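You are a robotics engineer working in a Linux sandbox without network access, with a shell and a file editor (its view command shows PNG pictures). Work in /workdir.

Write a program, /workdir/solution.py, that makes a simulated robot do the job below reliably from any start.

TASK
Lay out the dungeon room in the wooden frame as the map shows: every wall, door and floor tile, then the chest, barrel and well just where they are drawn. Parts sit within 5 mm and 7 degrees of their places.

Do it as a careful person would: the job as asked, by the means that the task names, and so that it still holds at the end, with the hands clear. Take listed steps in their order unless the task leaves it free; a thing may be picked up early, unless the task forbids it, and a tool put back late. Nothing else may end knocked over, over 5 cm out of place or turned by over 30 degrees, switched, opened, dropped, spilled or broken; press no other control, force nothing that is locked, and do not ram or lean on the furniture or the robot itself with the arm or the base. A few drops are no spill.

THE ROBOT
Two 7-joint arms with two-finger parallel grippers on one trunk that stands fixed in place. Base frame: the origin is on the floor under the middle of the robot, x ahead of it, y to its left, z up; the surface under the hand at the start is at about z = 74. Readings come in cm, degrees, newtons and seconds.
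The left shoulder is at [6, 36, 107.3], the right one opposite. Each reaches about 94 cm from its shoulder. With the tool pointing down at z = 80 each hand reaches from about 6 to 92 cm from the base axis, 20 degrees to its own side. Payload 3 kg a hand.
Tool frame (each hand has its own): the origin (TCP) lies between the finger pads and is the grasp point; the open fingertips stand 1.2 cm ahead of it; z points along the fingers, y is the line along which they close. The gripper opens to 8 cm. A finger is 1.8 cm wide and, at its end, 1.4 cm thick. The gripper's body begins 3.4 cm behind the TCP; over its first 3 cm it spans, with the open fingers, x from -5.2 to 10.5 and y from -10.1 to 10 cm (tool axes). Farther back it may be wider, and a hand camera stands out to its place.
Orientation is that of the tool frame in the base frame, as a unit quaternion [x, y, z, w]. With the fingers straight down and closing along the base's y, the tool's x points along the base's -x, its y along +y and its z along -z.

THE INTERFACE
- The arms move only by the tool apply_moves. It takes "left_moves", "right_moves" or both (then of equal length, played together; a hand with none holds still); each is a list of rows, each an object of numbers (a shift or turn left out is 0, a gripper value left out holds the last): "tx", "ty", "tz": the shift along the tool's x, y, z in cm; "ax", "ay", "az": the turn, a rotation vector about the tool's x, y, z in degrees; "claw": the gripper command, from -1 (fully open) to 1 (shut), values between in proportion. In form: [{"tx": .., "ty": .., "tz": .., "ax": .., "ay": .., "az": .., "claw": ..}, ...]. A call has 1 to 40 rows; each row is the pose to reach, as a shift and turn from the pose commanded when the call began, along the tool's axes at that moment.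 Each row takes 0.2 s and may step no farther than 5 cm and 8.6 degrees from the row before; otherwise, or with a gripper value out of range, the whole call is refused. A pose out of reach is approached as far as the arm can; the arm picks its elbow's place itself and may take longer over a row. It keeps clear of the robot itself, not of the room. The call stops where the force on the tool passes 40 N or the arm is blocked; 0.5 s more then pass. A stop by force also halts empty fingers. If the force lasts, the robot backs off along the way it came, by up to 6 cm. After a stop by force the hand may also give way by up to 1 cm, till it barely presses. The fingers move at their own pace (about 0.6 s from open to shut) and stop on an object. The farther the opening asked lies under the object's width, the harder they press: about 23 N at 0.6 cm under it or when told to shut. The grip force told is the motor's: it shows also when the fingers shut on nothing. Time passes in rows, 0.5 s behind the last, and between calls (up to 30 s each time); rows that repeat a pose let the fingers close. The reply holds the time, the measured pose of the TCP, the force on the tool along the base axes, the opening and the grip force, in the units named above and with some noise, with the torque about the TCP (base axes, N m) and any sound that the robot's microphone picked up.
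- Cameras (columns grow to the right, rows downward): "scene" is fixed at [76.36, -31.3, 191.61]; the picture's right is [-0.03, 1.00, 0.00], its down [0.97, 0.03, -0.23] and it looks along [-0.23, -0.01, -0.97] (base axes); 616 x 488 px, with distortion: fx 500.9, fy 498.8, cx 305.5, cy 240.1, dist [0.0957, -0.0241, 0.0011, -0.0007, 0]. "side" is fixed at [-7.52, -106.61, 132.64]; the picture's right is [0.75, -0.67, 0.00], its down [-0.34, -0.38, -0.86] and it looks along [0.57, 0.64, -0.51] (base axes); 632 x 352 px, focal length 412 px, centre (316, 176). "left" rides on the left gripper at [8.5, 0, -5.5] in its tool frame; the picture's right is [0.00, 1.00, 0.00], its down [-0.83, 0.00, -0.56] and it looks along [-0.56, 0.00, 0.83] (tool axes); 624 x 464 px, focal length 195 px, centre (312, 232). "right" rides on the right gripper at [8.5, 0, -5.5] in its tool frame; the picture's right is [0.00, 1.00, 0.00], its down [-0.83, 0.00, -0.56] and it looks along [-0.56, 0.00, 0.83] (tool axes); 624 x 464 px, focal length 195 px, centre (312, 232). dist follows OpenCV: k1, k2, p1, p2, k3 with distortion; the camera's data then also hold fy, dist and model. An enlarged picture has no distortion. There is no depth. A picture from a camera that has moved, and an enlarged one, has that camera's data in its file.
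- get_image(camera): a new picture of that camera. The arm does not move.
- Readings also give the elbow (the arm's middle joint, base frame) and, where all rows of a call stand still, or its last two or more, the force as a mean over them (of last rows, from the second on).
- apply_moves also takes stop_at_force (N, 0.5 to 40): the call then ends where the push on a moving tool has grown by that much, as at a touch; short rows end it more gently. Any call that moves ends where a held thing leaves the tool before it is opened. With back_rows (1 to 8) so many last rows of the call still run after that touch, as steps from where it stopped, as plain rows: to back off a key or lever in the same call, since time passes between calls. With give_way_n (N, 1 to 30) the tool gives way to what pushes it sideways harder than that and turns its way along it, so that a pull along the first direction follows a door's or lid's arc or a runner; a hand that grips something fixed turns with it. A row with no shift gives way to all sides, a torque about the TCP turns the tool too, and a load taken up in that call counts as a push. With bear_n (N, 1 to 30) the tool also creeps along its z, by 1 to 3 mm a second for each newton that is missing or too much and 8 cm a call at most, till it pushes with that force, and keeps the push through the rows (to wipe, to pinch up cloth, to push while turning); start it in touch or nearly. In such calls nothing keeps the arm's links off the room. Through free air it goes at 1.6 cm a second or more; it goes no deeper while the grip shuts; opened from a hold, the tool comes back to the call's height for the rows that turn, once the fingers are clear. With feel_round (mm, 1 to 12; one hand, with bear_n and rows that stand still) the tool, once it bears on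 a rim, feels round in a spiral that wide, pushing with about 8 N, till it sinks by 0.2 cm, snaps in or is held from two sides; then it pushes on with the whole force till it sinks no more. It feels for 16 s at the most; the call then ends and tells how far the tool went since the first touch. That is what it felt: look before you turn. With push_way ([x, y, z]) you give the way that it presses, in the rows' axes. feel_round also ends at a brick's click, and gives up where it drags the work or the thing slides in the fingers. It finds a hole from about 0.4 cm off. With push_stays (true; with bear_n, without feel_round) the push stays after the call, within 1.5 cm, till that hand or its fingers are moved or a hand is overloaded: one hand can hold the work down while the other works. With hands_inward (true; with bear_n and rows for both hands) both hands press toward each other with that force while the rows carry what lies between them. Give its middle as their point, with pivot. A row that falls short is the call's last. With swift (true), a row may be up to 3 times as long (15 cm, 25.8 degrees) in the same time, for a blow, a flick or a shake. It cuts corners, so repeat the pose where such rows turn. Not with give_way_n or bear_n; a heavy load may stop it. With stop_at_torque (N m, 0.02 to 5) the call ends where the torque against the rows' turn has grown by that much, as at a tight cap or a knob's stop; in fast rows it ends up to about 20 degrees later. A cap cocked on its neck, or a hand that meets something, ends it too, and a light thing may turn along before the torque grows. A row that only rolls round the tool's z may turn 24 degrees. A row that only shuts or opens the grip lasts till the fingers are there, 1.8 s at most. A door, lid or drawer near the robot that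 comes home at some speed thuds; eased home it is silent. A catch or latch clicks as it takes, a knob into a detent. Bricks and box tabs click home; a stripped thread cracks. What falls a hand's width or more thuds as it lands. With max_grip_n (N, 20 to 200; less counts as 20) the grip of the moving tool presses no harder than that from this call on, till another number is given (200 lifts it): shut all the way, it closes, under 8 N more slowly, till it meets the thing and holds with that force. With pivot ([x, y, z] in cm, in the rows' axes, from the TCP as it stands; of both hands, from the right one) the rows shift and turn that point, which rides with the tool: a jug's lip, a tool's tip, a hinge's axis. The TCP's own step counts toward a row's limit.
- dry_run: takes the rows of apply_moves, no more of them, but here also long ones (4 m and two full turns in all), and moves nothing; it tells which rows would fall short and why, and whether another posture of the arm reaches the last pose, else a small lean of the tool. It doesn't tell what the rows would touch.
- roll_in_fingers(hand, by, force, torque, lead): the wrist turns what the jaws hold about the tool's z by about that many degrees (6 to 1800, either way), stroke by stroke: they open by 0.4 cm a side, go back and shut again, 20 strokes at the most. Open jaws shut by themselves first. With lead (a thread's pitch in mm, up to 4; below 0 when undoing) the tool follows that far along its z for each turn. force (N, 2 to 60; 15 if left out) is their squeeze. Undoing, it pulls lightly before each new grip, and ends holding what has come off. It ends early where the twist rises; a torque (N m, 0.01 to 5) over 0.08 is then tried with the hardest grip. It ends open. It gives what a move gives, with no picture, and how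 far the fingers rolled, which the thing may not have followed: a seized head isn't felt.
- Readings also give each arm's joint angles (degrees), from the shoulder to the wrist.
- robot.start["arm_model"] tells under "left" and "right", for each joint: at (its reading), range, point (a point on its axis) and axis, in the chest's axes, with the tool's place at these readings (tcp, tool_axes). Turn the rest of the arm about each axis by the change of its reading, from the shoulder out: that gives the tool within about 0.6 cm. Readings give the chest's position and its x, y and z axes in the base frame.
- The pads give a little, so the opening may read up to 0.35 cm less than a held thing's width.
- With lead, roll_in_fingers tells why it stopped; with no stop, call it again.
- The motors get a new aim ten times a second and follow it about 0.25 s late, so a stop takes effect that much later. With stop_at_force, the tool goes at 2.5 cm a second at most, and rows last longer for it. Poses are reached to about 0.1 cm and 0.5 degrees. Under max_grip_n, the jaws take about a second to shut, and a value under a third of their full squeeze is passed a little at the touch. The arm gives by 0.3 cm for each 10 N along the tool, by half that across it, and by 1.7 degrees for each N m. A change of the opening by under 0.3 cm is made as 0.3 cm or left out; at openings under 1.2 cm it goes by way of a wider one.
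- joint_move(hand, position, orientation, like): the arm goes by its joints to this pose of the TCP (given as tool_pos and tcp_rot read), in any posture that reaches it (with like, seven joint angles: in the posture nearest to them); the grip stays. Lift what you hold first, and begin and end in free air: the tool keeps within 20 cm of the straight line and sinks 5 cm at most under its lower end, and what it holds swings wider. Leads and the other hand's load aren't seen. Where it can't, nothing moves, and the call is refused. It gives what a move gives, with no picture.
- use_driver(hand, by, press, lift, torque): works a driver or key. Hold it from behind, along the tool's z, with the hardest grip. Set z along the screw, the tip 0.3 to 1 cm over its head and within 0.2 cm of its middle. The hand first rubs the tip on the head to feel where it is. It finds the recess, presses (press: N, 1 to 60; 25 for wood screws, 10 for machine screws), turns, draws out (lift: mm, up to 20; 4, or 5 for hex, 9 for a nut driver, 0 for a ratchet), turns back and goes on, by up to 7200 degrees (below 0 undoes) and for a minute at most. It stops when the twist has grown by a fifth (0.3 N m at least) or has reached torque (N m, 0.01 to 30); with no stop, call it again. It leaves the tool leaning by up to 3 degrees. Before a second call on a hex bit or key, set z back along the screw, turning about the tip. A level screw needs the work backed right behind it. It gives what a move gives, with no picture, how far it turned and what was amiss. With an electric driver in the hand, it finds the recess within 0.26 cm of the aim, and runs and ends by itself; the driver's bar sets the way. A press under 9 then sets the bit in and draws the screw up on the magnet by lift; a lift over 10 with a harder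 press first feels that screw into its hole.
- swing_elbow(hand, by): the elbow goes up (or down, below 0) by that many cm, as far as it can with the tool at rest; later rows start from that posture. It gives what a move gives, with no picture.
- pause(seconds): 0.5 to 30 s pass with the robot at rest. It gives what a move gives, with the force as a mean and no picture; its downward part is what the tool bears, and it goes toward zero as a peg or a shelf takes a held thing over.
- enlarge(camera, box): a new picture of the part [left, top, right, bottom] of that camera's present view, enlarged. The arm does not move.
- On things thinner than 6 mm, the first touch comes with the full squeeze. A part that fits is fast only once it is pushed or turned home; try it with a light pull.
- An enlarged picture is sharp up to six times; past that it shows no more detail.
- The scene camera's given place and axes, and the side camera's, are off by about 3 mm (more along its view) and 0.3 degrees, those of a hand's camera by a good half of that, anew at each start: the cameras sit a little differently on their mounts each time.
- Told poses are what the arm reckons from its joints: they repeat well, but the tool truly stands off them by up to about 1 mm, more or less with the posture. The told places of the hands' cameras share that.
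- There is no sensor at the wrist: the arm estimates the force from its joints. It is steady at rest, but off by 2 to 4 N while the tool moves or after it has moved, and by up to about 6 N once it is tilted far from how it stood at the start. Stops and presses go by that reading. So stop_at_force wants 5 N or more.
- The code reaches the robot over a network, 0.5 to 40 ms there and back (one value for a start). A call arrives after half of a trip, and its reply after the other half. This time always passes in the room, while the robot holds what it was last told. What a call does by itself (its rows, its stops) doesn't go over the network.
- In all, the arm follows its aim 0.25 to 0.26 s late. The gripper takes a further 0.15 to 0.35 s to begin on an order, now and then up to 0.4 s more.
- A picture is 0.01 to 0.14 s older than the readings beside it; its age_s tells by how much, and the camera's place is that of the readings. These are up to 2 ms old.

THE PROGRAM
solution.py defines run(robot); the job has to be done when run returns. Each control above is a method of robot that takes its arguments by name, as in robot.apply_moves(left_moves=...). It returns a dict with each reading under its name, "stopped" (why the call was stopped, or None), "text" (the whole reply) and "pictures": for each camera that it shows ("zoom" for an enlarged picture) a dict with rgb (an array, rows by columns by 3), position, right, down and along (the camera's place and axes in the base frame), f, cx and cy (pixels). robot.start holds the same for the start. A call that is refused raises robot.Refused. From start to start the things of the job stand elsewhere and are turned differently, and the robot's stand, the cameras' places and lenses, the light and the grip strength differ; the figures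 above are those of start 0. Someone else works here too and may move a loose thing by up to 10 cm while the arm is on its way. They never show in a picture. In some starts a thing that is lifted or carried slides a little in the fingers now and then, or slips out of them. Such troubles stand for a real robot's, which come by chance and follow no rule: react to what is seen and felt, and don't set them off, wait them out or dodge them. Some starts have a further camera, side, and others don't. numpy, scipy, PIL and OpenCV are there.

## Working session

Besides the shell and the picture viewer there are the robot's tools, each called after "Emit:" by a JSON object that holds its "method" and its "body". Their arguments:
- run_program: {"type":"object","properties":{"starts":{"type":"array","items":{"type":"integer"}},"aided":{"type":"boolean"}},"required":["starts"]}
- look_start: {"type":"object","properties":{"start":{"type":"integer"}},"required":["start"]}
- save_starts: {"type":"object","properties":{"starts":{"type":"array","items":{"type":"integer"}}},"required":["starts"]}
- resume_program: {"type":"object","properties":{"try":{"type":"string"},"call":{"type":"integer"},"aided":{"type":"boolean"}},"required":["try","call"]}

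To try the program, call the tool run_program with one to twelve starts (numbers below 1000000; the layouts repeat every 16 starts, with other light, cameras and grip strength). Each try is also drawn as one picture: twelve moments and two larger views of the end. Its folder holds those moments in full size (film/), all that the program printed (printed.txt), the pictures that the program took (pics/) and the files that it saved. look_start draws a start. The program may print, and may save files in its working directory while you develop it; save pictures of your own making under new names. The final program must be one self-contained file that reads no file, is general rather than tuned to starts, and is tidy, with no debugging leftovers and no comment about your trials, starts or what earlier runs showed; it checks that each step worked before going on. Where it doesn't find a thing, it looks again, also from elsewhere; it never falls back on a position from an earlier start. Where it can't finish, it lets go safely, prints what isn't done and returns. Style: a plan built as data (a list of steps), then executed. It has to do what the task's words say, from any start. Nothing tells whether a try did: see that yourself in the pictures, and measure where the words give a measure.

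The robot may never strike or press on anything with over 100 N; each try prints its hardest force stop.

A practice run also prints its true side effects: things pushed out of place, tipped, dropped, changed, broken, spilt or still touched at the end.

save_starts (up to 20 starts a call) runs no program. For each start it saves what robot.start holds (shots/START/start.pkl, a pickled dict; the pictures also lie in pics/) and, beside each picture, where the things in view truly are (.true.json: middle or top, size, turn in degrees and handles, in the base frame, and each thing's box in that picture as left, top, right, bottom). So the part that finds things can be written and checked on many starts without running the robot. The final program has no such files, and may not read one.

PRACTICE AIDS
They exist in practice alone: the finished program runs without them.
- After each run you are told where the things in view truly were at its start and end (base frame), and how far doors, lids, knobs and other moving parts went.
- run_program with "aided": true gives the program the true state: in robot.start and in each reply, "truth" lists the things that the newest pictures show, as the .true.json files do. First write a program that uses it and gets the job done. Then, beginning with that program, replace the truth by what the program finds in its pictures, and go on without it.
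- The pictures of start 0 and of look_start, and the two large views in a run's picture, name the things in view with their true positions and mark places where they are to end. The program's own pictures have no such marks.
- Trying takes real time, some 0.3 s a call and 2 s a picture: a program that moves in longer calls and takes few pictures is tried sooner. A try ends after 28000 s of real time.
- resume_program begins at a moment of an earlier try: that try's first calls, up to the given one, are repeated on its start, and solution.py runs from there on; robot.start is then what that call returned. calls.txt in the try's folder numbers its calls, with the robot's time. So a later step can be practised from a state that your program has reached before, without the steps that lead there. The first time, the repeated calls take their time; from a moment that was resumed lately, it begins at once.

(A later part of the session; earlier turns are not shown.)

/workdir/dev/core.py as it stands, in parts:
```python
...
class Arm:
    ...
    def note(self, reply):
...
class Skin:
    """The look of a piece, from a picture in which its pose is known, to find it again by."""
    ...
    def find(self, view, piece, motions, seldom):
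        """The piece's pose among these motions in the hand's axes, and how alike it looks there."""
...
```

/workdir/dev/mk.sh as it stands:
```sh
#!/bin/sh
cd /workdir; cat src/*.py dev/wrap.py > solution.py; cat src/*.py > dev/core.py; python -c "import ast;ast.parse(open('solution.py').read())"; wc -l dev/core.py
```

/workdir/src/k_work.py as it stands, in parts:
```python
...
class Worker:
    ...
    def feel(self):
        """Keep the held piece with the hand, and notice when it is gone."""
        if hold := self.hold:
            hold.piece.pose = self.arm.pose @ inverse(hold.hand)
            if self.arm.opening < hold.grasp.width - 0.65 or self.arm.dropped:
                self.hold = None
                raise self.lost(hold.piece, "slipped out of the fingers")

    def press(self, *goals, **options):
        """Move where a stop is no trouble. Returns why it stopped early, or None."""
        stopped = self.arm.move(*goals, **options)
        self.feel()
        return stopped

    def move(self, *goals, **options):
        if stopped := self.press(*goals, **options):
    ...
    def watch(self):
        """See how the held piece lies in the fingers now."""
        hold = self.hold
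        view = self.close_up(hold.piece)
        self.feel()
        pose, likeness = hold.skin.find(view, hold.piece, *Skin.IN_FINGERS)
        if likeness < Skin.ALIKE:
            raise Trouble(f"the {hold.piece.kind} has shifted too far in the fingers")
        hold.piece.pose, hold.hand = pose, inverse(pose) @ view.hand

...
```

Emit:
{"method": "run_program", "body": {"starts": [0,1,3,4]}}

```text
start 0: the program crashed; ended at 4 s after 3 calls; force stops 0; side effects: none; picture: runs/011_start0/film.png
truly, at the start (base frame, cm): flagstone tile middle [62.7, -14.5, 74.4], turned 11.0 degrees; iron grate tile middle [40.9, -48.1, 74.4], turned 131.0 degrees; flagstone tile middle [51.7, -17.5, 74.4], turned -11.0 degrees; flagstone tile middle [76.3, -63.0, 74.4], turned 100.0 degrees; straight wall tile middle [63.5, -5.9, 76.9], turned -167.0 degrees; double door corner tile middle [50.8, -55.4, 76.9], turned 133.0 degrees; blind corner tile middle [38.4, -10.9, 76.9], turned -160.0 degrees; straight wall tile middle [41.7, -37.6, 76.9], turned -90.0 degrees; straight wall tile middle [47.6, 9.8, 76.9], turned -176.0 degrees; door wall tile middle [52.0, -70.4, 76.9], turned 39.0 degrees; straight wall tile middle [41.1, -25.0, 76.9], turned -88.0 degrees; straight wall tile middle [34.4, -73.1, 76.9], turned -121.0 degrees; straight wall tile middle [59.0, 11.0, 76.9], turned 130.0 degrees; blind corner tile middle [66.3, -54.9, 76.9], turned 29.0 degrees; door wall tile middle [76.6, 1.7, 76.9], turned 119.0 degrees; blind corner tile middle [30.6, -44.7, 76.9], turned -159.0 degrees
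truly, at the end (base frame, cm): flagstone tile middle [62.7, -14.5, 74.4], turned 11.0 degrees; iron grate tile middle [40.9, -48.1, 74.4], turned 131.0 degrees; flagstone tile middle [51.7, -17.5, 74.4], turned -11.0 degrees; flagstone tile middle [76.3, -63.0, 74.4], turned 100.0 degrees; straight wall tile middle [63.5, -5.9, 76.9], turned -167.0 degrees; double door corner tile middle [50.8, -55.4, 76.9], turned 133.0 degrees; blind corner tile middle [38.4, -10.9, 76.9], turned -160.0 degrees; straight wall tile middle [41.7, -37.6, 76.9], turned -90.0 degrees; straight wall tile middle [47.6, 9.8, 76.9], turned -176.0 degrees; door wall tile middle [52.0, -70.4, 76.9], turned 39.0 degrees; straight wall tile middle [41.1, -25.0, 76.9], turned -88.0 degrees; straight wall tile middle [34.4, -73.1, 76.9], turned -121.0 degrees; straight wall tile middle [59.0, 11.0, 76.9], turned 130.0 degrees; blind corner tile middle [66.3, -54.9, 76.9], turned 29.0 degrees; door wall tile middle [76.6, 1.7, 76.9], turned 119.0 degrees; blind corner tile middle [30.6, -44.7, 76.9], turned -159.0 degrees
Traceback (most recent call last):
  File "solution.py", line 2372, in run
    try: (_resumed if _RESUME else _run)(_Proxy(robot))
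         ~~~~~~~~~~~~~~~~~~~~~~~~~~~~~~~^^^^^^^^^^^^^^^
  File "solution.py", line 2266, in run
    scene, drawing = orient(arm, eye)
                     ~~~~~~^^^^^^^^^^
  File "solution.py", line 1838, in orient
    views = [look_from(hand_pose((x, y, TABLE_ABOUT + 28)))]
             ~~~~~~~~~^^^^^^^^^^^^^^^^^^^^^^^^^^^^^^^^^^^^^
  File "solution.py", line 1835, in look_from
    return eye.look(points)
           ~~~~~~~~^^^^^^^^
  File "solution.py", line 2289, in g
    t=time.time(); r=f(*a,**k)
                     ~^^^^^^^^
  File "solution.py", line 715, in look
    self.arm.note(reply)
    ~~~~~~~~~~~~~^^^^^^^
  File "solution.py", line 2289, in g
    t=time.time(); r=f(*a,**k)
                     ~^^^^^^^^
  File "solution.py", line 465, in note
    self.pose[:3, :3] = Rotation.from_quat(reply[self.hand + "_tcp_rot"]).as_matrix()
                                           ~~~~~^^^^^^^^^^^^^^^^^^^^^^^^
KeyError: 'right_tcp_rot'

start 1: the program crashed; ended at 5 s after 3 calls; force stops 0; side effects: none; picture: runs/011_start1/film.png
truly, at the start (base frame, cm): flagstone tile middle [46.6, -6.3, 74.4], turned -153.0 degrees; iron grate tile middle [61.6, -61.0, 74.4], turned -155.0 degrees; flagstone tile middle [65.4, -2.5, 74.4], turned -115.0 degrees; flagstone tile middle [51.3, -55.4, 74.4], turned 145.0 degrees; straight wall tile middle [40.8, -27.4, 76.9], turned 59.0 degrees; double door corner tile middle [52.6, -81.2, 76.9], turned -170.0 degrees; blind corner tile middle [57.7, -16.1, 76.9], turned 86.0 degrees; straight wall tile middle [65.6, -77.9, 76.9], turned 146.0 degrees; straight wall tile middle [41.4, -16.5, 76.9], turned 167.0 degrees; door wall tile middle [41.4, -70.4, 76.9], turned -157.0 degrees; straight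 wall tile middle [70.4, -18.6, 76.9], turned -163.0 degrees; straight wall tile middle [45.1, -38.3, 76.9], turned 83.0 degrees; straight wall tile middle [77.2, 3.4, 76.9], turned -66.0 degrees; blind corner tile middle [74.8, -83.3, 76.9], turned -36.0 degrees; door wall tile middle [37.2, -5.5, 76.9], turned 143.0 degrees; blind corner tile middle [76.6, -70.2, 76.9], turned -118.0 degrees
truly, at the end (base frame, cm): flagstone tile middle [46.6, -6.3, 74.4], turned -153.0 degrees; iron grate tile middle [61.6, -61.0, 74.4], turned -155.0 degrees; flagstone tile middle [65.4, -2.5, 74.4], turned -115.0 degrees; flagstone tile middle [51.3, -55.4, 74.4], turned 145.0 degrees; straight wall tile middle [40.8, -27.4, 76.9], turned 59.0 degrees; double door corner tile middle [52.6, -81.2, 76.9], turned -170.0 degrees; blind corner tile middle [57.7, -16.1, 76.9], turned 86.0 degrees; straight wall tile middle [65.6, -77.9, 76.9], turned 146.0 degrees; straight wall tile middle [41.4, -16.5, 76.9], turned 167.0 degrees; door wall tile middle [41.4, -70.4, 76.9], turned -157.0 degrees; straight wall tile middle [70.4, -18.6, 76.9], turned -163.0 degrees; straight wall tile middle [45.1, -38.3, 76.9], turned 83.0 degrees; straight wall tile middle [77.2, 3.4, 76.9], turned -66.0 degrees; blind corner tile middle [74.8, -83.3, 76.9], turned -36.0 degrees; door wall tile middle [37.2, -5.5, 76.9], turned 143.0 degrees; blind corner tile middle [76.6, -70.2, 76.9], turned -118.0 degrees
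Traceback (most recent call last):
  File "solution.py", line 2372, in run
    try: (_resumed if _RESUME else _run)(_Proxy(robot))
         ~~~~~~~~~~~~~~~~~~~~~~~~~~~~~~~^^^^^^^^^^^^^^^
  File "solution.py", line 2266, in run
    scene, drawing = orient(arm, eye)
                     ~~~~~~^^^^^^^^^^
  File "solution.py", line 1838, in orient
    views = [look_from(hand_pose((x, y, TABLE_ABOUT + 28)))]
             ~~~~~~~~~^^^^^^^^^^^^^^^^^^^^^^^^^^^^^^^^^^^^^
  File "solution.py", line 1835, in look_from
    return eye.look(points)
           ~~~~~~~~^^^^^^^^
  File "solution.py", line 2289, in g
    t=time.time(); r=f(*a,**k)
                     ~^^^^^^^^
  File "solution.py", line 715, in look
    self.arm.note(reply)
    ~~~~~~~~~~~~~^^^^^^^
  File "solution.py", line 2289, in g
    t=time.time(); r=f(*a,**k)
                     ~^^^^^^^^
  File "solution.py", line 465, in note
    self.pose[:3, :3] = Rotation.from_quat(reply[self.hand + "_tcp_rot"]).as_matrix()
                                           ~~~~~^^^^^^^^^^^^^^^^^^^^^^^^
KeyError: 'right_tcp_rot'

start 3: the program crashed; ended at 4 s after 3 calls; force stops 0; side effects: none; picture: runs/011_start3/film.png
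truly, at the start (base frame, cm): flagstone tile middle [76.7, -5.3, 74.4], turned -90.0 degrees; iron grate tile middle [61.6, -72.0, 74.4], turned -114.0 degrees; flagstone tile middle [39.9, 2.3, 74.4], turned -132.0 degrees; flagstone tile middle [45.3, -37.0, 74.4], turned 26.0 degrees; straight wall tile middle [68.2, 2.5, 76.9], turned -140.0 degrees; double door corner tile middle [84.3, -72.1, 76.9], turned 2.0 degrees; blind corner tile middle [57.9, -9.7, 76.9], turned -95.0 degrees; straight wall tile middle [46.7, -51.5, 76.9], turned -142.0 degrees; straight wall tile middle [53.7, 10.3, 76.9], turned -90.0 degrees; door wall tile middle [62.2, -53.0, 76.9], turned 37.0 degrees; straight wall tile middle [49.7, -6.1, 76.9], turned -90.0 degrees; straight wall tile middle [72.3, -56.8, 76.9], turned 4.0 degrees; straight wall tile middle [43.2, -16.4, 76.9], turned -100.0 degrees; blind corner tile middle [47.1, -73.9, 76.9], turned -59.0 degrees; door wall tile middle [73.7, -16.1, 76.9], turned 36.0 degrees; blind corner tile middle [53.1, -62.0, 76.9], turned -50.0 degrees
truly, at the end (base frame, cm): flagstone tile middle [76.7, -5.3, 74.4], turned -90.0 degrees; iron grate tile middle [61.6, -72.0, 74.4], turned -114.0 degrees; flagstone tile middle [39.9, 2.3, 74.4], turned -132.0 degrees; flagstone tile middle [45.3, -37.0, 74.4], turned 26.0 degrees; straight wall tile middle [68.2, 2.5, 76.9], turned -140.0 degrees; double door corner tile middle [84.3, -72.1, 76.9], turned 2.0 degrees; blind corner tile middle [57.9, -9.7, 76.9], turned -95.0 degrees; straight wall tile middle [46.7, -51.5, 76.9], turned -142.0 degrees; straight wall tile middle [53.7, 10.3, 76.9], turned -90.0 degrees; door wall tile middle [62.2, -53.0, 76.9], turned 37.0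 degrees; straight wall tile middle [49.7, -6.1, 76.9], turned -90.0 degrees; straight wall tile middle [72.3, -56.8, 76.9], turned 4.0 degrees; straight wall tile middle [43.2, -16.4, 76.9], turned -100.0 degrees; blind corner tile middle [47.1, -73.9, 76.9], turned -59.0 degrees; door wall tile middle [73.7, -16.1, 76.9], turned 36.0 degrees; blind corner tile middle [53.1, -62.0, 76.9], turned -50.0 degrees
Traceback (most recent call last):
  File "solution.py", line 2372, in run
    try: (_resumed if _RESUME else _run)(_Proxy(robot))
         ~~~~~~~~~~~~~~~~~~~~~~~~~~~~~~~^^^^^^^^^^^^^^^
  File "solution.py", line 2266, in run
    scene, drawing = orient(arm, eye)
                     ~~~~~~^^^^^^^^^^
  File "solution.py", line 1838, in orient
    views = [look_from(hand_pose((x, y, TABLE_ABOUT + 28)))]
             ~~~~~~~~~^^^^^^^^^^^^^^^^^^^^^^^^^^^^^^^^^^^^^
  File "solution.py", line 1835, in look_from
    return eye.look(points)
           ~~~~~~~~^^^^^^^^
  File "solution.py", line 2289, in g
    t=time.time(); r=f(*a,**k)
                     ~^^^^^^^^
  File "solution.py", line 715, in look
    self.arm.note(reply)
    ~~~~~~~~~~~~~^^^^^^^
  File "solution.py", line 2289, in g
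    t=time.time(); r=f(*a,**k)
                     ~^^^^^^^^
  File "solution.py", line 465, in note
    self.pose[:3, :3] = Rotation.from_quat(reply[self.hand + "_tcp_rot"]).as_matrix()
                                           ~~~~~^^^^^^^^^^^^^^^^^^^^^^^^
KeyError: 'right_tcp_rot'

start 4: the program crashed; ended at 5 s after 3 calls; force stops 0; side effects: none; picture: runs/011_start4/film.png
truly, at the start (base frame, cm): flagstone tile middle [40.0, -41.5, 74.4], turned 19.0 degrees; iron grate tile middle [49.2, -60.0, 74.4], turned 164.0 degrees; flagstone tile middle [68.4, -14.6, 74.4], turned -152.0 degrees; flagstone tile middle [34.9, -65.0, 74.4], turned -41.0 degrees; straight wall tile middle [42.5, -25.9, 76.9], turned -39.0 degrees; double door corner tile middle [61.8, -53.9, 76.9], turned -13.0 degrees; blind corner tile middle [71.1, 7.5, 76.9], turned 167.0 degrees; straight wall tile middle [70.8, -61.4, 76.9], turned 176.0 degrees; straight wall tile middle [78.8, -6.3, 76.9], turned -3.0 degrees; door wall tile middle [59.3, -84.2, 76.9], turned -101.0 degrees; straight wall tile middle [37.8, -11.0, 76.9], turned -48.0 degrees; straight wall tile middle [80.8, -74.2, 76.9], turned 59.0 degrees; straight wall tile middle [60.3, -5.7, 76.9], turned 22.0 degrees; blind corner tile middle [41.0, -50.5, 76.9], turned -61.0 degrees; door wall tile middle [52.3, 8.7, 76.9], turned -63.0 degrees; blind corner tile middle [68.5, -70.2, 76.9], turned 43.0 degrees
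truly, at the end (base frame, cm): flagstone tile middle [40.0, -41.5, 74.4], turned 19.0 degrees; iron grate tile middle [49.2, -60.0, 74.4], turned 164.0 degrees; flagstone tile middle [68.4, -14.6, 74.4], turned -152.0 degrees; flagstone tile middle [34.9, -65.0, 74.4], turned -41.0 degrees; straight wall tile middle [42.5, -25.9, 76.9], turned -39.0 degrees; double door corner tile middle [61.8, -53.9, 76.9], turned -13.0 degrees; blind corner tile middle [71.1, 7.5, 76.9], turned 167.0 degrees; straight wall tile middle [70.8, -61.4, 76.9], turned 176.0 degrees; straight wall tile middle [78.8, -6.3, 76.9], turned -3.0 degrees; door wall tile middle [59.3, -84.2, 76.9], turned -101.0 degrees; straight wall tile middle [37.8, -11.0, 76.9], turned -48.0 degrees; straight wall tile middle [80.8, -74.2, 76.9], turned 59.0 degrees; straight wall tile middle [60.3, -5.7, 76.9], turned 22.0 degrees; blind corner tile middle [41.0, -50.5, 76.9], turned -61.0 degrees; door wall tile middle [52.3, 8.7, 76.9], turned -63.0 degrees; blind corner tile middle [68.5, -70.2, 76.9], turned 43.0 degrees
Traceback (most recent call last):
  File "solution.py", line 2372, in run
    try: (_resumed if _RESUME else _run)(_Proxy(robot))
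         ~~~~~~~~~~~~~~~~~~~~~~~~~~~~~~~^^^^^^^^^^^^^^^
  File "solution.py", line 2266, in run
    scene, drawing = orient(arm, eye)
                     ~~~~~~^^^^^^^^^^
  File "solution.py", line 1838, in orient
    views = [look_from(hand_pose((x, y, TABLE_ABOUT + 28)))]
             ~~~~~~~~~^^^^^^^^^^^^^^^^^^^^^^^^^^^^^^^^^^^^^
  File "solution.py", line 1835, in look_from
    return eye.look(points)
           ~~~~~~~~^^^^^^^^
  File "solution.py", line 2289, in g
    t=time.time(); r=f(*a,**k)
                     ~^^^^^^^^
  File "solution.py", line 715, in look
    self.arm.note(reply)
    ~~~~~~~~~~~~~^^^^^^^
  File "solution.py", line 2289, in g
    t=time.time(); r=f(*a,**k)
                     ~^^^^^^^^
  File "solution.py", line 465, in note
    self.pose[:3, :3] = Rotation.from_quat(reply[self.hand + "_tcp_rot"]).as_matrix()
                                           ~~~~~^^^^^^^^^^^^^^^^^^^^^^^^
KeyError: 'right_tcp_rot'
```

```bash
cd /workdir && python - <<'E'
def sub(f,a,b,n=1):
    s=open(f).read(); assert s.count(a)>=1,(f,a); open(f,'w').write(s.replace(a,b) if n==0 else s.replace(a,b,n))
sub('src/d_view.py','        self.arm.note(reply)\n','')
sub('src/k_work.py','''        self.feel()
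        pose, likeness = hold.skin.find(view, hold.piece, *Skin.IN_FINGERS)
        if likeness < Skin.ALIKE:
''','''        pose, likeness = hold.skin.find(view, hold.piece, *Skin.IN_FINGERS)
        if likeness < Skin.ALIKE:
            self.press(self.arm.pose)
''')
E
dev/mk.sh; rm -rf runs/011_*
```

```text
2274 dev/core.py
```

Emit:
{"method": "run_program", "body": {"starts": [0]}}

```text
start 0: the program ran to its end; ended at 2037 s after 1196 calls; force stops 0; side effects: none; picture: runs/012_start0/film.png
truly, at the start (base frame, cm): flagstone tile middle [62.7, -14.5, 74.4], turned 11.0 degrees; iron grate tile middle [40.9, -48.1, 74.4], turned 131.0 degrees; flagstone tile middle [51.7, -17.5, 74.4], turned -11.0 degrees; flagstone tile middle [76.3, -63.0, 74.4], turned 100.0 degrees; straight wall tile middle [63.5, -5.9, 76.9], turned -167.0 degrees; double door corner tile middle [50.8, -55.4, 76.9], turned 133.0 degrees; blind corner tile middle [38.4, -10.9, 76.9], turned -160.0 degrees; straight wall tile middle [41.7, -37.6, 76.9], turned -90.0 degrees; straight wall tile middle [47.6, 9.8, 76.9], turned -176.0 degrees; door wall tile middle [52.0, -70.4, 76.9], turned 39.0 degrees; straight wall tile middle [41.1, -25.0, 76.9], turned -88.0 degrees; straight wall tile middle [34.4, -73.1, 76.9], turned -121.0 degrees; straight wall tile middle [59.0, 11.0, 76.9], turned 130.0 degrees; blind corner tile middle [66.3, -54.9, 76.9], turned 29.0 degrees; door wall tile middle [76.6, 1.7, 76.9], turned 119.0 degrees; blind corner tile middle [30.6, -44.7, 76.9], turned -159.0 degrees
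truly, at the end (base frame, cm): flagstone tile middle [58.8, -34.5, 75.3], turned 90.0 degrees; iron grate tile middle [63.8, -39.7, 75.3], turned 89.0 degrees; flagstone tile middle [63.9, -34.5, 75.3], turned 0.0 degrees; flagstone tile middle [58.7, -39.6, 75.3], turned 0.0 degrees; straight wall tile middle [58.6, -44.7, 77.8], turned 180.0 degrees; double door corner tile middle [69.0, -29.4, 77.8], turned -90.0 degrees; blind corner tile middle [53.7, -29.4, 77.8], turned 0.0 degrees; straight wall tile middle [68.9, -39.6, 77.8], turned -90.0 degrees; straight wall tile middle [58.8, -29.2, 77.8], turned 0.0 degrees; door wall tile middle [63.7, -44.8, 77.8], turned 180.0 degrees; straight wall tile middle [69.0, -34.5, 77.8], turned -90.0 degrees; straight wall tile middle [53.6, -39.6, 77.8], turned 90.0 degrees; straight wall tile middle [63.9, -29.3, 77.8], turned 0.0 degrees; blind corner tile middle [68.9, -44.7, 77.8], turned -180.0 degrees; door wall tile middle [53.6, -34.5, 77.8], turned 90.0 degrees; blind corner tile middle [53.5, -44.6, 77.8], turned 90.0 degrees
the door at (2.5, -7.6): the door does not go down
recovering: the door is not where it was seen
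picking up what fell: the wall was not between the fingers
picking up what fell: the wall was not between the fingers
the wall at (-7.6, -2.5): the wall slipped out of the fingers
the corner at (7.6, -7.6): the corner does not go down
the corner at (-7.6, 7.6): the corner does not go down
recovering: the hand fell short
recovering: the corner is not where it was seen
the chest at (2.6, 2.6): the chest is not where it was left
picking up what fell: the chest was not between the fingers
picking up what fell: the chest is let go on its edge or side
the chest at (2.6, 2.6): the chest is not where it was left
the chest at (2.6, 2.6): the chest has shifted too far in the fingers
the chest at (2.6, 2.6): the chest slipped out of the fingers
picking up what fell: the chest is let go on its edge or side
the chest at (2.6, 2.6): the chest is not where it was left
picking up what fell: the chest is let go on its edge or side
the chest at (2.6, 2.6): the chest has shifted too far in the fingers
the chest at (2.6, 2.6): the chest has shifted too far in the fingers
the chest at (2.6, 2.6): the chest is not where it was left
picking up what fell: the chest was not between the fingers
the chest at (2.6, 2.6): the chest has shifted too far in the fingers
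the chest at (2.6, 2.6): the chest has shifted too far in the fingers
Stopped: the chest at (2.6, 2.6) failed too often. Not done: the chest at (2.6, 2.6); the barrel at (-2.6, 2.6); the well at (-2.6, -2.6); the last check
```

```bash
cd /workdir; grep -v 'dry run\|  grip\|  fit [01].[89]\|  fit 1.00' runs/012_start0/log.txt | cut -c1-230 | sed -n '1,135p'
```

```text
[25 p7] STEP #0 finding the pieces
[81 p22] recognise 19s 19 corner(38.4,-10.8,-161) corner(30.6,-44.7,-159) door corner(50.7,-55.3,133) wall(41.1,-24.9,-88) wall?(34.4,-72.9,-122) wall(41.6,-37.5,-91) wall(63.4,-5.9,-167) door(52.0,-70.2,39) flagstone(51.6,-17.4,-
[107 p23] recognise 16s 19 corner(38.4,-10.8,-161) corner(30.6,-44.7,-159) wall(34.4,-73.0,-122) wall(41.1,-24.9,-88) door corner(50.7,-55.3,133) wall(41.6,-37.5,-91) wall(63.4,-5.9,-167) flagstone(51.6,-17.4,-11) grate(40.8,-47.9
[107 p23] STEP #1 the flagstone at (2.5, 2.5)
[107 p23]  MOVE flagstone (51.6,-17.4,74.0 y-11 t0) hand [ 0. -0. 79.] -> (63.7,-34.4,74.9 y-0 t0) [ 0. -0. 90.] w5.08 c0.0 s0,0 way0.6 
[139 p26]   skin 0.76 in hand axes [-0.    0.   -0.07 -0.    0.07 -0.  ] at [ 2.97  2.97  2.03  0.02  0.13 -0.26]
[144 p27]   skin 0.83 in hand axes [-0.14 -0.    0.03  0.   -0.4  -0.  ] at [ 2.52  2.7  -0.03  0.27 -0.09  0.34]
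[144 p27]   seat True [-0.01  0.17 -0.03  0.27 -0.09  0.34] [-0.5, 1.3, -0.4]
[148 p28]   skin 0.77 in hand axes [ 0.    0.03 -0.   -0.    0.    0.3 ] at [ 2.48  2.7  -0.    0.    0.    0.04]
[148 p28] STEP #2 the grate at (2.5, -2.5)
[148 p28]  MOVE grate (40.8,-47.9,74.0 y40 t0) hand [ -0.  -0. -50.] -> (63.7,-39.5,74.9 y-0 t0) [ -0.   0. -90.] w5.08 c0.0 s0,0 way0.6 
[164 p31]   skin 0.64 in hand axes [-0.    0.   -0.04  0.   -0.17 -0.  ] at [ 2.98 -2.93  2.18 -0.25 -0.18  0.16]
[169 p32]   skin 0.43 in hand axes [-0.62 -0.    0.49  0.   -2.96  0.  ] at [ 2.55 -3.29 -0.5  -2.81 -0.11 -0.28]
[169 p32]   seat False [ 0.02 -0.76 -0.5  -2.81 -0.11 -0.28] [0.5, 0.4, 2.2]
[172 p33]   skin 0.43 in hand axes [ 0.    0.    0.05  0.   -1.26  0.  ] at [ 2.9  -2.98  1.9  -1.46 -0.16  0.2 ]
[177 p34]   skin 0.37 in hand axes [ 0.    0.    0.01  0.   -0.65 -0.  ] at [ 2.7  -2.62  0.08 -0.43  0.19  0.12]
[177 p34]   seat True [ 0.17 -0.09  0.08 -0.43  0.19  0.12] [-2.1, 0.4, 2.4]
[181 p35]   skin 0.37 in hand axes [ 0.29 -0.26  0.    0.   -0.   -0.08] at [ 2.44 -2.33  0.03  0.   -0.01  0.2 ]
[181 p35] STEP #3 the flagstone at (-2.5, 2.5)
[181 p35]  MOVE flagstone (62.6,-14.4,74.0 y11 t0) hand [ -0.  -0. -79.] -> (58.6,-34.4,74.9 y90 t0) [-0. -0. -0.] w5.08 c0.0 s0,0 way0.6 
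[195 p38]   skin 0.29 in hand axes [ 0.    0.   -0.    0.    1.22  0.  ] at [-2.97  3.    2.1   0.77  1.03 89.85]
[200 p39]   skin 0.29 in hand axes [-0.    0.    0.01 -0.    0.08 -0.  ] at [-2.54  2.57  0.03 -0.19  0.08 90.23]
[200 p39]   seat True [ 0.04  0.01  0.03 -0.07  0.17  0.23] [-0.4, 2.6, 0.6]
[204 p40]   skin 0.28 in hand axes [-0.04 -0.    0.    0.   -0.   -0.51] at [-2.5   2.57  0.   -0.01  0.01 90.74]
[204 p40] STEP #4 the flagstone at (-2.5, -2.5)
[204 p40]  MOVE flagstone (76.3,-62.9,74.0 y9 t0) hand [ 0.  0. 99.] -> (58.6,-41.7,74.9 y-90 t0) [-0. -0. -0.] w5.08 c1.0 s0,0 way0.6 
[222 p43]   skin 0.78 in hand axes [ 0.    0.    0.01  0.    0.36 -0.  ] at [ -2.88  -5.2    2.07  -0.11   0.31 -90.22]
[227 p44]   skin 0.83 in hand axes [-0.    0.    0.04 -0.   -0.44  0.  ] at [ -2.57  -4.64  -0.06   0.09   0.02 -90.25]
[227 p44]   seat True [-0.09 -0.04 -0.06  0.04  0.07 -0.25] [-2.5, 1.1, -1.3]
[231 p45]   skin 0.81 in hand axes [-0.03 -0.3   0.   -0.   -0.   -0.26] at [ -2.54  -4.94   0.     0.     0.   -89.99]
[231 p45] STEP #5 pushing the flagstone at (-2.5, -2.5) home
[243 p47]   skin 0.93 in hand axes [-0.15  0.02 -0.   -0.   -0.    0.4 ] at [ -2.53  -2.38   0.     0.     0.   -90.4 ]
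[243 p47] STEP #6 keeping the chest in reach
[243 p47] STEP #7 keeping the barrel in reach
[243 p47] STEP #8 keeping the well in reach
[243 p47] STEP #9 the wall at (7.6, -2.5)
[243 p47]  MOVE wall (41.6,-37.5,74.0 y-91 t0) hand [ 0. -0. 89.] -> (68.7,-39.5,74.9 y-90 t0) [ 0. -0. 90.] w1.06 c0.0 s0,0 way0.0 
[261 p50]   skin 0.83 in hand axes [-0.12  0.    0.   -0.    0.08 -0.  ] at [  9.6   -4.37   2.08   4.08  -4.   -89.83]
[267 p51]   skin 0.83 in hand axes [-0.14  0.    0.03 -0.    0.23  0.  ] at [  7.53  -2.39  -0.11  -0.32  -0.16 -90.19]
[267 p51]   seat True [-0.14 -0.06 -0.11 -0.1  -0.3  -0.19] [-1.7, 3.1, -1.5]
[270 p52]   skin 0.82 in hand axes [ 0.11 -0.08 -0.    0.   -0.    0.15] at [  7.6   -2.49  -0.    -0.     0.   -90.34]
[270 p52] STEP #10 the wall at (7.6, 2.5)
[270 p52]  MOVE wall (41.1,-24.9,74.0 y-88 t0) hand [ 0.  0. 92.] -> (68.7,-34.4,74.9 y-90 t0) [ 0. -0. 90.] w1.06 c0.0 s0,0 way0.0 
[283 p55]   skin 0.80 in hand axes [-0.16  0.    0.08 -0.    0.03  0.  ] at [  9.54   4.59   2.03   4.03  -4.49 -90.08]
[289 p56]   skin 0.65 in hand axes [-0.    0.   -0.05  0.   -0.58 -0.  ] at [  7.61   2.62  -0.06   0.64   0.41 -90.2 ]
[289 p56]   seat True [-0.09  0.02 -0.06  0.14  0.67 -0.21] [-1.3, 1.3, -2.6]
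[292 p57]   skin 0.65 in hand axes [ 0.1  -0.06  0.   -0.    0.    0.27] at [  7.67   2.53   0.    -0.    -0.   -90.48]
[292 p57] STEP #11 the door at (2.5, -7.6)
[292 p57]  MOVE door (52.0,-70.2,74.0 y39 t0) hand [ 0. -0. 39.] -> (63.6,-44.5,74.9 y180 t0) [  0.   0. 180.] w1.06 c0.0 s0,0 way0.0 
[308 p60]   skin 0.64 in hand axes [-0.12  0.   -0.24  0.    4.65 -0.  ] at [   4.88   -9.67    2.33    7.     -8.05 -179.5 ]
[314 p60]   STOP stopped in row 22 (right hand): the force on the tool changed by as much as was asked; the commanded pose now  [ 63.76 -46.29  80.21] [-2.0, 1.0, 0.1] 1.05
[314 p61]   skin 0.44 in hand axes [-0.    0.   -0.13  0.    0.55  0.  ] at [  2.67  -7.52   0.55  -0.94   0.16 179.92]
[314 p61]   seat False [-0.14 -0.07  0.55  0.1   0.6  -0.07] [-2.0, 1.0, 0.1]
[318 p62]   skin 0.40 in hand axes [-0.    0.   -0.12 -0.    0.37  0.  ] at [  4.48  -9.52   2.09  -0.33   7.38 179.8 ]
[323 p62]   STOP stopped in row 20 (right hand): the force on the tool changed by as much as was asked; the commanded pose now  [ 63.75 -46.22  80.18] [-0.7, 1.2, 1.7] 1.05
[323 p63]   skin 0.28 in hand axes [-0.    0.   -0.04  0.    1.16 -0.  ] at [  2.83  -7.7    0.58  -2.39   1.65 179.91]
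[323 p63]   seat False [-0.3   0.11  0.58  1.05  1.52 -0.06] [-0.7, 1.2, 1.7]
[327 p64]   skin 0.24 in hand axes [-0.    0.01 -0.21  0.    1.95  0.  ] at [   4.63   -9.49    2.17    2.9    -8.22 -179.62]
[332 p64]   STOP stopped in row 19 (right hand): the force on the tool changed by as much as was asked; the commanded pose now  [ 63.44 -45.53  80.33] [-0.3, -1.3, -0.3] 1.05
[332 p65]   skin 0.22 in hand axes [-0.    0.01 -0.2  -0.    2.45  0.  ] at [   2.76   -7.33    1.04    4.07   -4.83 -179.84]
[332 p65]   seat False [-0.23 -0.26  1.04  3.07  2.59  0.05] [-0.3, -1.3, -0.3]
[336 p66]   skin 0.33 in hand axes [-0.    0.01 -0.54 -0.   13.82  0.  ] at [   5.58   -9.48    2.7    21.15   -7.05 -177.92]
[338 p66]   STOP stopped in row 5 (right hand): the force on the tool changed by as much as was asked; the commanded pose now l [ 65.2  -47.42  81.15] [-2.7, -0.8, 2.0] 1.05
[338 p67]   skin 0.32 in hand axes [-0.    0.01 -0.1  -0.   -3.49  0.  ] at [  4.48  -9.49   2.28   5.41   7.88 179.65]
[338 p67]   seat False [-1.95  1.9   2.28  5.02 -3.45 -0.1 ] [-2.7, -0.8, 2.0]
[341 p67] TROUBLE the door does not go down [ 65.65 -46.56  77.18]
[341 p67] STEP #12 recovering
[347 p67]   STOP stopped in row 3 (right hand): the force on the tool changed by as much as was asked; the commanded pose now l [ 50.05 -73.79  79.18] [-0.5, -1.4, -0.6] 1.05
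[349 p68]   fit 0.25 moved [ 0.94 -0.36  0.4 ]
[349 p68] TROUBLE the door is not where it was seen [ 50.91 -73.68  75.72]
[349 p68] STEP #13 recovering
[376 p80]   through []
[376 p80]  REVISE 4s at [ 65.6 -46.6  77.2] [69, 73, 77] [] lost ['door']
[376 p80] STEP #14 recovering
[410 p92]   through [('door corner', np.float64(0.046))]
[410 p92]  REVISE 5s at [ 50.9 -73.7  75.7] [81, 85, 89] ['door(51.3,-72.9,74.0 y150 t0)->(50.9,-71.8,74.0 y150 t0)'] lost []
[410 p92] STEP #15 the door at (2.5, -7.6)
[410 p92]  MOVE door (50.9,-71.8,74.0 y150 t0) hand [ -0.  -0. -30.] -> (63.6,-44.5,74.9 y180 t0) [-0. -0. -0.] w1.06 c0.0 s0,0 way0.0 
[431 p95]   skin 0.88 in hand axes [ 0.08  0.   -0.05  0.   -0.39  0.  ] at [  4.56  -9.56   2.02  -1.01   7.89 179.72]
[437 p96]   skin 0.82 in hand axes [-0.    0.    0.01  0.    0.03  0.  ] at [   2.47   -7.59    0.05   -0.42   -0.11 -179.53]
[437 p96]   seat True [ 0.06 -0.    0.05  0.07 -0.27  0.47] [0.0, 3.1, 1.4]
[440 p97]   skin 0.88 in hand axes [-0.06  0.04 -0.    0.   -0.    0.1 ] at [   2.54   -7.55   -0.     -0.     -0.   -179.63]
[440 p97] STEP #16 the wall at (-2.5, -7.6)
[440 p97]  MOVE wall (63.4,-5.9,74.0 y-167 t0) hand [ 0. -0. 13.] -> (58.6,-44.5,74.9 y180 t0) [-0. -0. -0.] w1.06 c0.0 s0,0 way0.0 
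[454 p100]   skin 0.88 in hand axes [-0.    0.   -0.03  0.   -0.01 -0.  ] at [  -4.38   -9.63    2.14    0.12   -8.41 -179.64]
[460 p101]   skin 0.87 in hand axes [-0.    0.   -0.02  0.    0.14 -0.  ] at [  -2.45   -7.61    0.04    0.11   -0.08 -179.75]
[460 p101]   seat True [-0.08  0.02  0.04  0.05  0.07  0.25] [-1.4, 0.4, 0.1]
[463 p102]   skin 0.87 in hand axes [-0.05  0.02 -0.    0.    0.   -0.11] at [  -2.4    -7.58    0.      0.     -0.   -179.64]
[463 p102] STEP #17 the wall at (2.5, 7.6)
[463 p102]  MOVE wall (58.9,11.1,74.0 y129 t0) hand [  0.   0. 129.] -> (63.7,-29.3,74.9 y-0 t0) [-0. -0. -0.] w1.06 c0.0 s0,0 way0.0 
[478 p105]   skin 0.74 in hand axes [-0.    0.   -0.01  0.    0.25 -0.  ] at [4.5  9.56 1.92 4.93 0.43 0.23]
[484 p106]   skin 0.82 in hand axes [-0.    0.   -0.   -0.   -0.02 -0.  ] at [ 2.55  7.69 -0.06  0.43 -0.12 -0.22]
[484 p106]   seat True [ 0.02  0.1  -0.06  0.43 -0.12 -0.22] [0.2, 0.2, -1.6]
[487 p107]   skin 0.79 in hand axes [-0.    0.01 -0.   -0.    0.    0.16] at [ 2.55  7.7  -0.    0.    0.   -0.38]
[487 p107] STEP #18 the wall at (-2.5, 7.6)
[487 p107]  MOVE wall (47.6,9.8,74.0 y-176 t0) hand [ 0. -0.  4.] -> (58.6,-29.3,74.9 y-0 t0) [  0.   0. 180.] w1.06 c0.0 s0,0 way0.0 
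[504 p110]   skin 0.69 in hand axes [ 0.    0.    0.5   0.   -6.17 -0.  ] at [-5.14  9.62  1.53  5.01  6.24 -0.17]
[510 p111]   skin 0.52 in hand axes [ 0.   -0.    0.06 -0.   -1.22  0.  ] at [-2.61  7.61 -0.07 -0.33  1.21  0.34]
[510 p111]   seat True [-0.08  0.02 -0.07 -0.33  1.21  0.34] [0.0, 1.9, -3.7]
[513 p112]   skin 0.58 in hand axes [ 0.6  -0.09  0.   -0.    0.    0.46] at [-2.03  7.72  0.06  0.05 -0.   -0.12]
[513 p112] STEP #19 picking up what fell
[513 p112]  MOVE wall (59.1,-29.2,75.0 y-0 t0) hand [  0.  -0. 180.] -> (37.7,-26.9,74.0 y0 t0) [  0.   0. 180.] w1.06 c0.0 s0,0 way0.0 ASIDE
[527 p112]   STOP stopped in row 9 (right hand): the force on the tool changed by as much as was asked; the commanded pose now l [ 37.75 -24.84  79.24] [-1.0, 1.3, -2.5] 1.09
[529 p113] STEP #20 the wall at (-2.5, 7.6)
[529 p113]  MOVE wall (37.8,-26.8,74.0 y-0 t0) hand [  0.   0. 180.] -> (58.6,-29.3,74.9 y-0 t0) [  0.   0. 180.] w1.06 c0.0 s0,0 way0.0 
[539 p116]   skin 0.68 in hand axes [-0.26  0.    0.17 -0.    0.3  -0.  ] at [-4.7   9.59  1.79  4.76  0.    0.08]
[545 p117]   skin 0.59 in hand axes [ 0.    0.    0.22  0.   -3.06 -0.  ] at [-2.84  7.63 -0.28  0.32  2.99  0.01]
[545 p117]   seat False [-0.31  0.04 -0.28  0.32  2.99  0.01] [-0.8, 2.1, -0.6]
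[549 p118]   skin 0.58 in hand axes [ 0.    0.    0.48 -0.   -5.28  0.  ] at [-5.05  9.58  1.56  4.56  5.29  0.03]
[555 p119]   skin 0.48 in hand axes [ 0.    0.01 -0.1   0.    0.3   0.  ] at [-2.56  7.8   0.03  0.17 -0.41  0.24]
[555 p119]   seat True [-0.03  0.21  0.03  0.17 -0.41  0.24] [-0.8, 0.7, -2.8]
[558 p120]   skin 0.54 in hand axes [ 0.42 -0.28  0.   -0.   -0.    0.6 ] at [-2.17  8.09  0.06  0.08  0.   -0.36]
[558 p120] STEP #21 picking up what fell
[558 p120]  MOVE wall (59.0,-28.8,75.0 y-1 t0) hand [  0.   0. 179.] -> (37.7,-26.9,74.0 y0 t0) [  0.   0. 180.] w1.06 c0.0 s0,0 way0.0 ASIDE
[563 p120]   STOP stopped in row 3 (right hand): the force on the tool changed by as much as was asked; the commanded pose now l [ 58.96 -26.81  82.49] [-0.8, 1.0, 1.4] 2.18
[564 p120] TROUBLE the wall was not between the fingers [ 58.97 -28.01  76.68]
[564 p120] STEP #22 recovering
[589 p132]   through []
[589 p132]  REVISE 4s at [ 59.  -28.   76.7] [121, 125, 129] ['wall(59.0,-28.8,75.0 y-1 t0)->(58.5,-28.6,75.1 y-1 t8)'] lost []
[589 p132] STEP #23 picking up what fell
[589 p132]  MOVE wall (58.5,-28.6,75.1 y-1 t8) hand [ 7. -3. -1.] -> (37.8,-27.7,74.0 y0 t0) [ 0. -0.  0.] w1.06 c0.7 s0.0,0 way0.0 ASIDE
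[610 p132]   STOP stopped in row 10 (right hand): the force on the tool changed by as much as was asked; the commanded pose now  [ 37.78 -25.75  77.4 ] [-1.3, 1.7, 0.3] 1.09
[613 p133] STEP #24 the wall at (-2.5, 7.6)
[613 p133]  MOVE wall (38.5,-27.7,74.0 y-1 t0) hand [-0. -0. -1.] -> (58.6,-29.3,74.9 y-0 t0) [-0. -0. -0.] w1.06 c0.0 s0,0 way0.0 
[623 p136]   skin 0.88 in hand axes [ 0.    0.   -0.01  0.    0.03  0.  ] at [-4.53  9.58  2.11  4.78 -0.26 -0.09]
[628 p137]   skin 0.89 in hand axes [-0.04  0.    0.03 -0.    0.18 -0.  ] at [-2.56  7.59 -0.09  0.04  0.23  0.24]
[628 p137]   seat True [-0.03 -0.   -0.09  0.04  0.23  0.24] [-0.2, 1.4, -0.2]
[632 p138]   skin 0.83 in hand axes [ 0.05  0.01 -0.   -0.   -0.    0.16] at [-2.62  7.6  -0.   -0.    0.    0.09]
[632 p138] STEP #25 the wall at (-7.6, -2.5)
[632 p138]  MOVE wall (34.4,-73.0,74.0 y-122 t0) hand [ 0. -0. 58.] -> (53.5,-39.4,74.9 y90 t0) [ -0.   0. -90.] w1.06 c0.0 s0,0 way0.0 
[648 p141]   skin 0.75 in hand axes [-0.24  0.    0.32  0.    0.42 -0.  ] at [-9.69 -4.7   1.74  4.34  3.39 89.94]
[654 p142]   skin 0.66 in hand axes [-0.    0.    0.15 -0.   -1.72  0.  ] at [-7.54 -2.71 -0.31 -1.42  1.61 89.94]
[654 p142]   seat False [-0.18 -0.05 -0.31  0.12  1.93 -0.06] [-0.8, 1.8, -1.5]
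[658 p143]   skin 0.62 in hand axes [-0.    0.01  0.41 -0.   -3.41 -0.  ] at [-9.61 -4.93  1.67  0.78  6.58 90.21]
[664 p144]   skin 0.59 in hand axes [ 0.    0.01  0.12  0.   -0.57  0.  ] at [-7.76 -2.64 -0.22 -0.08  0.48 90.04]
```

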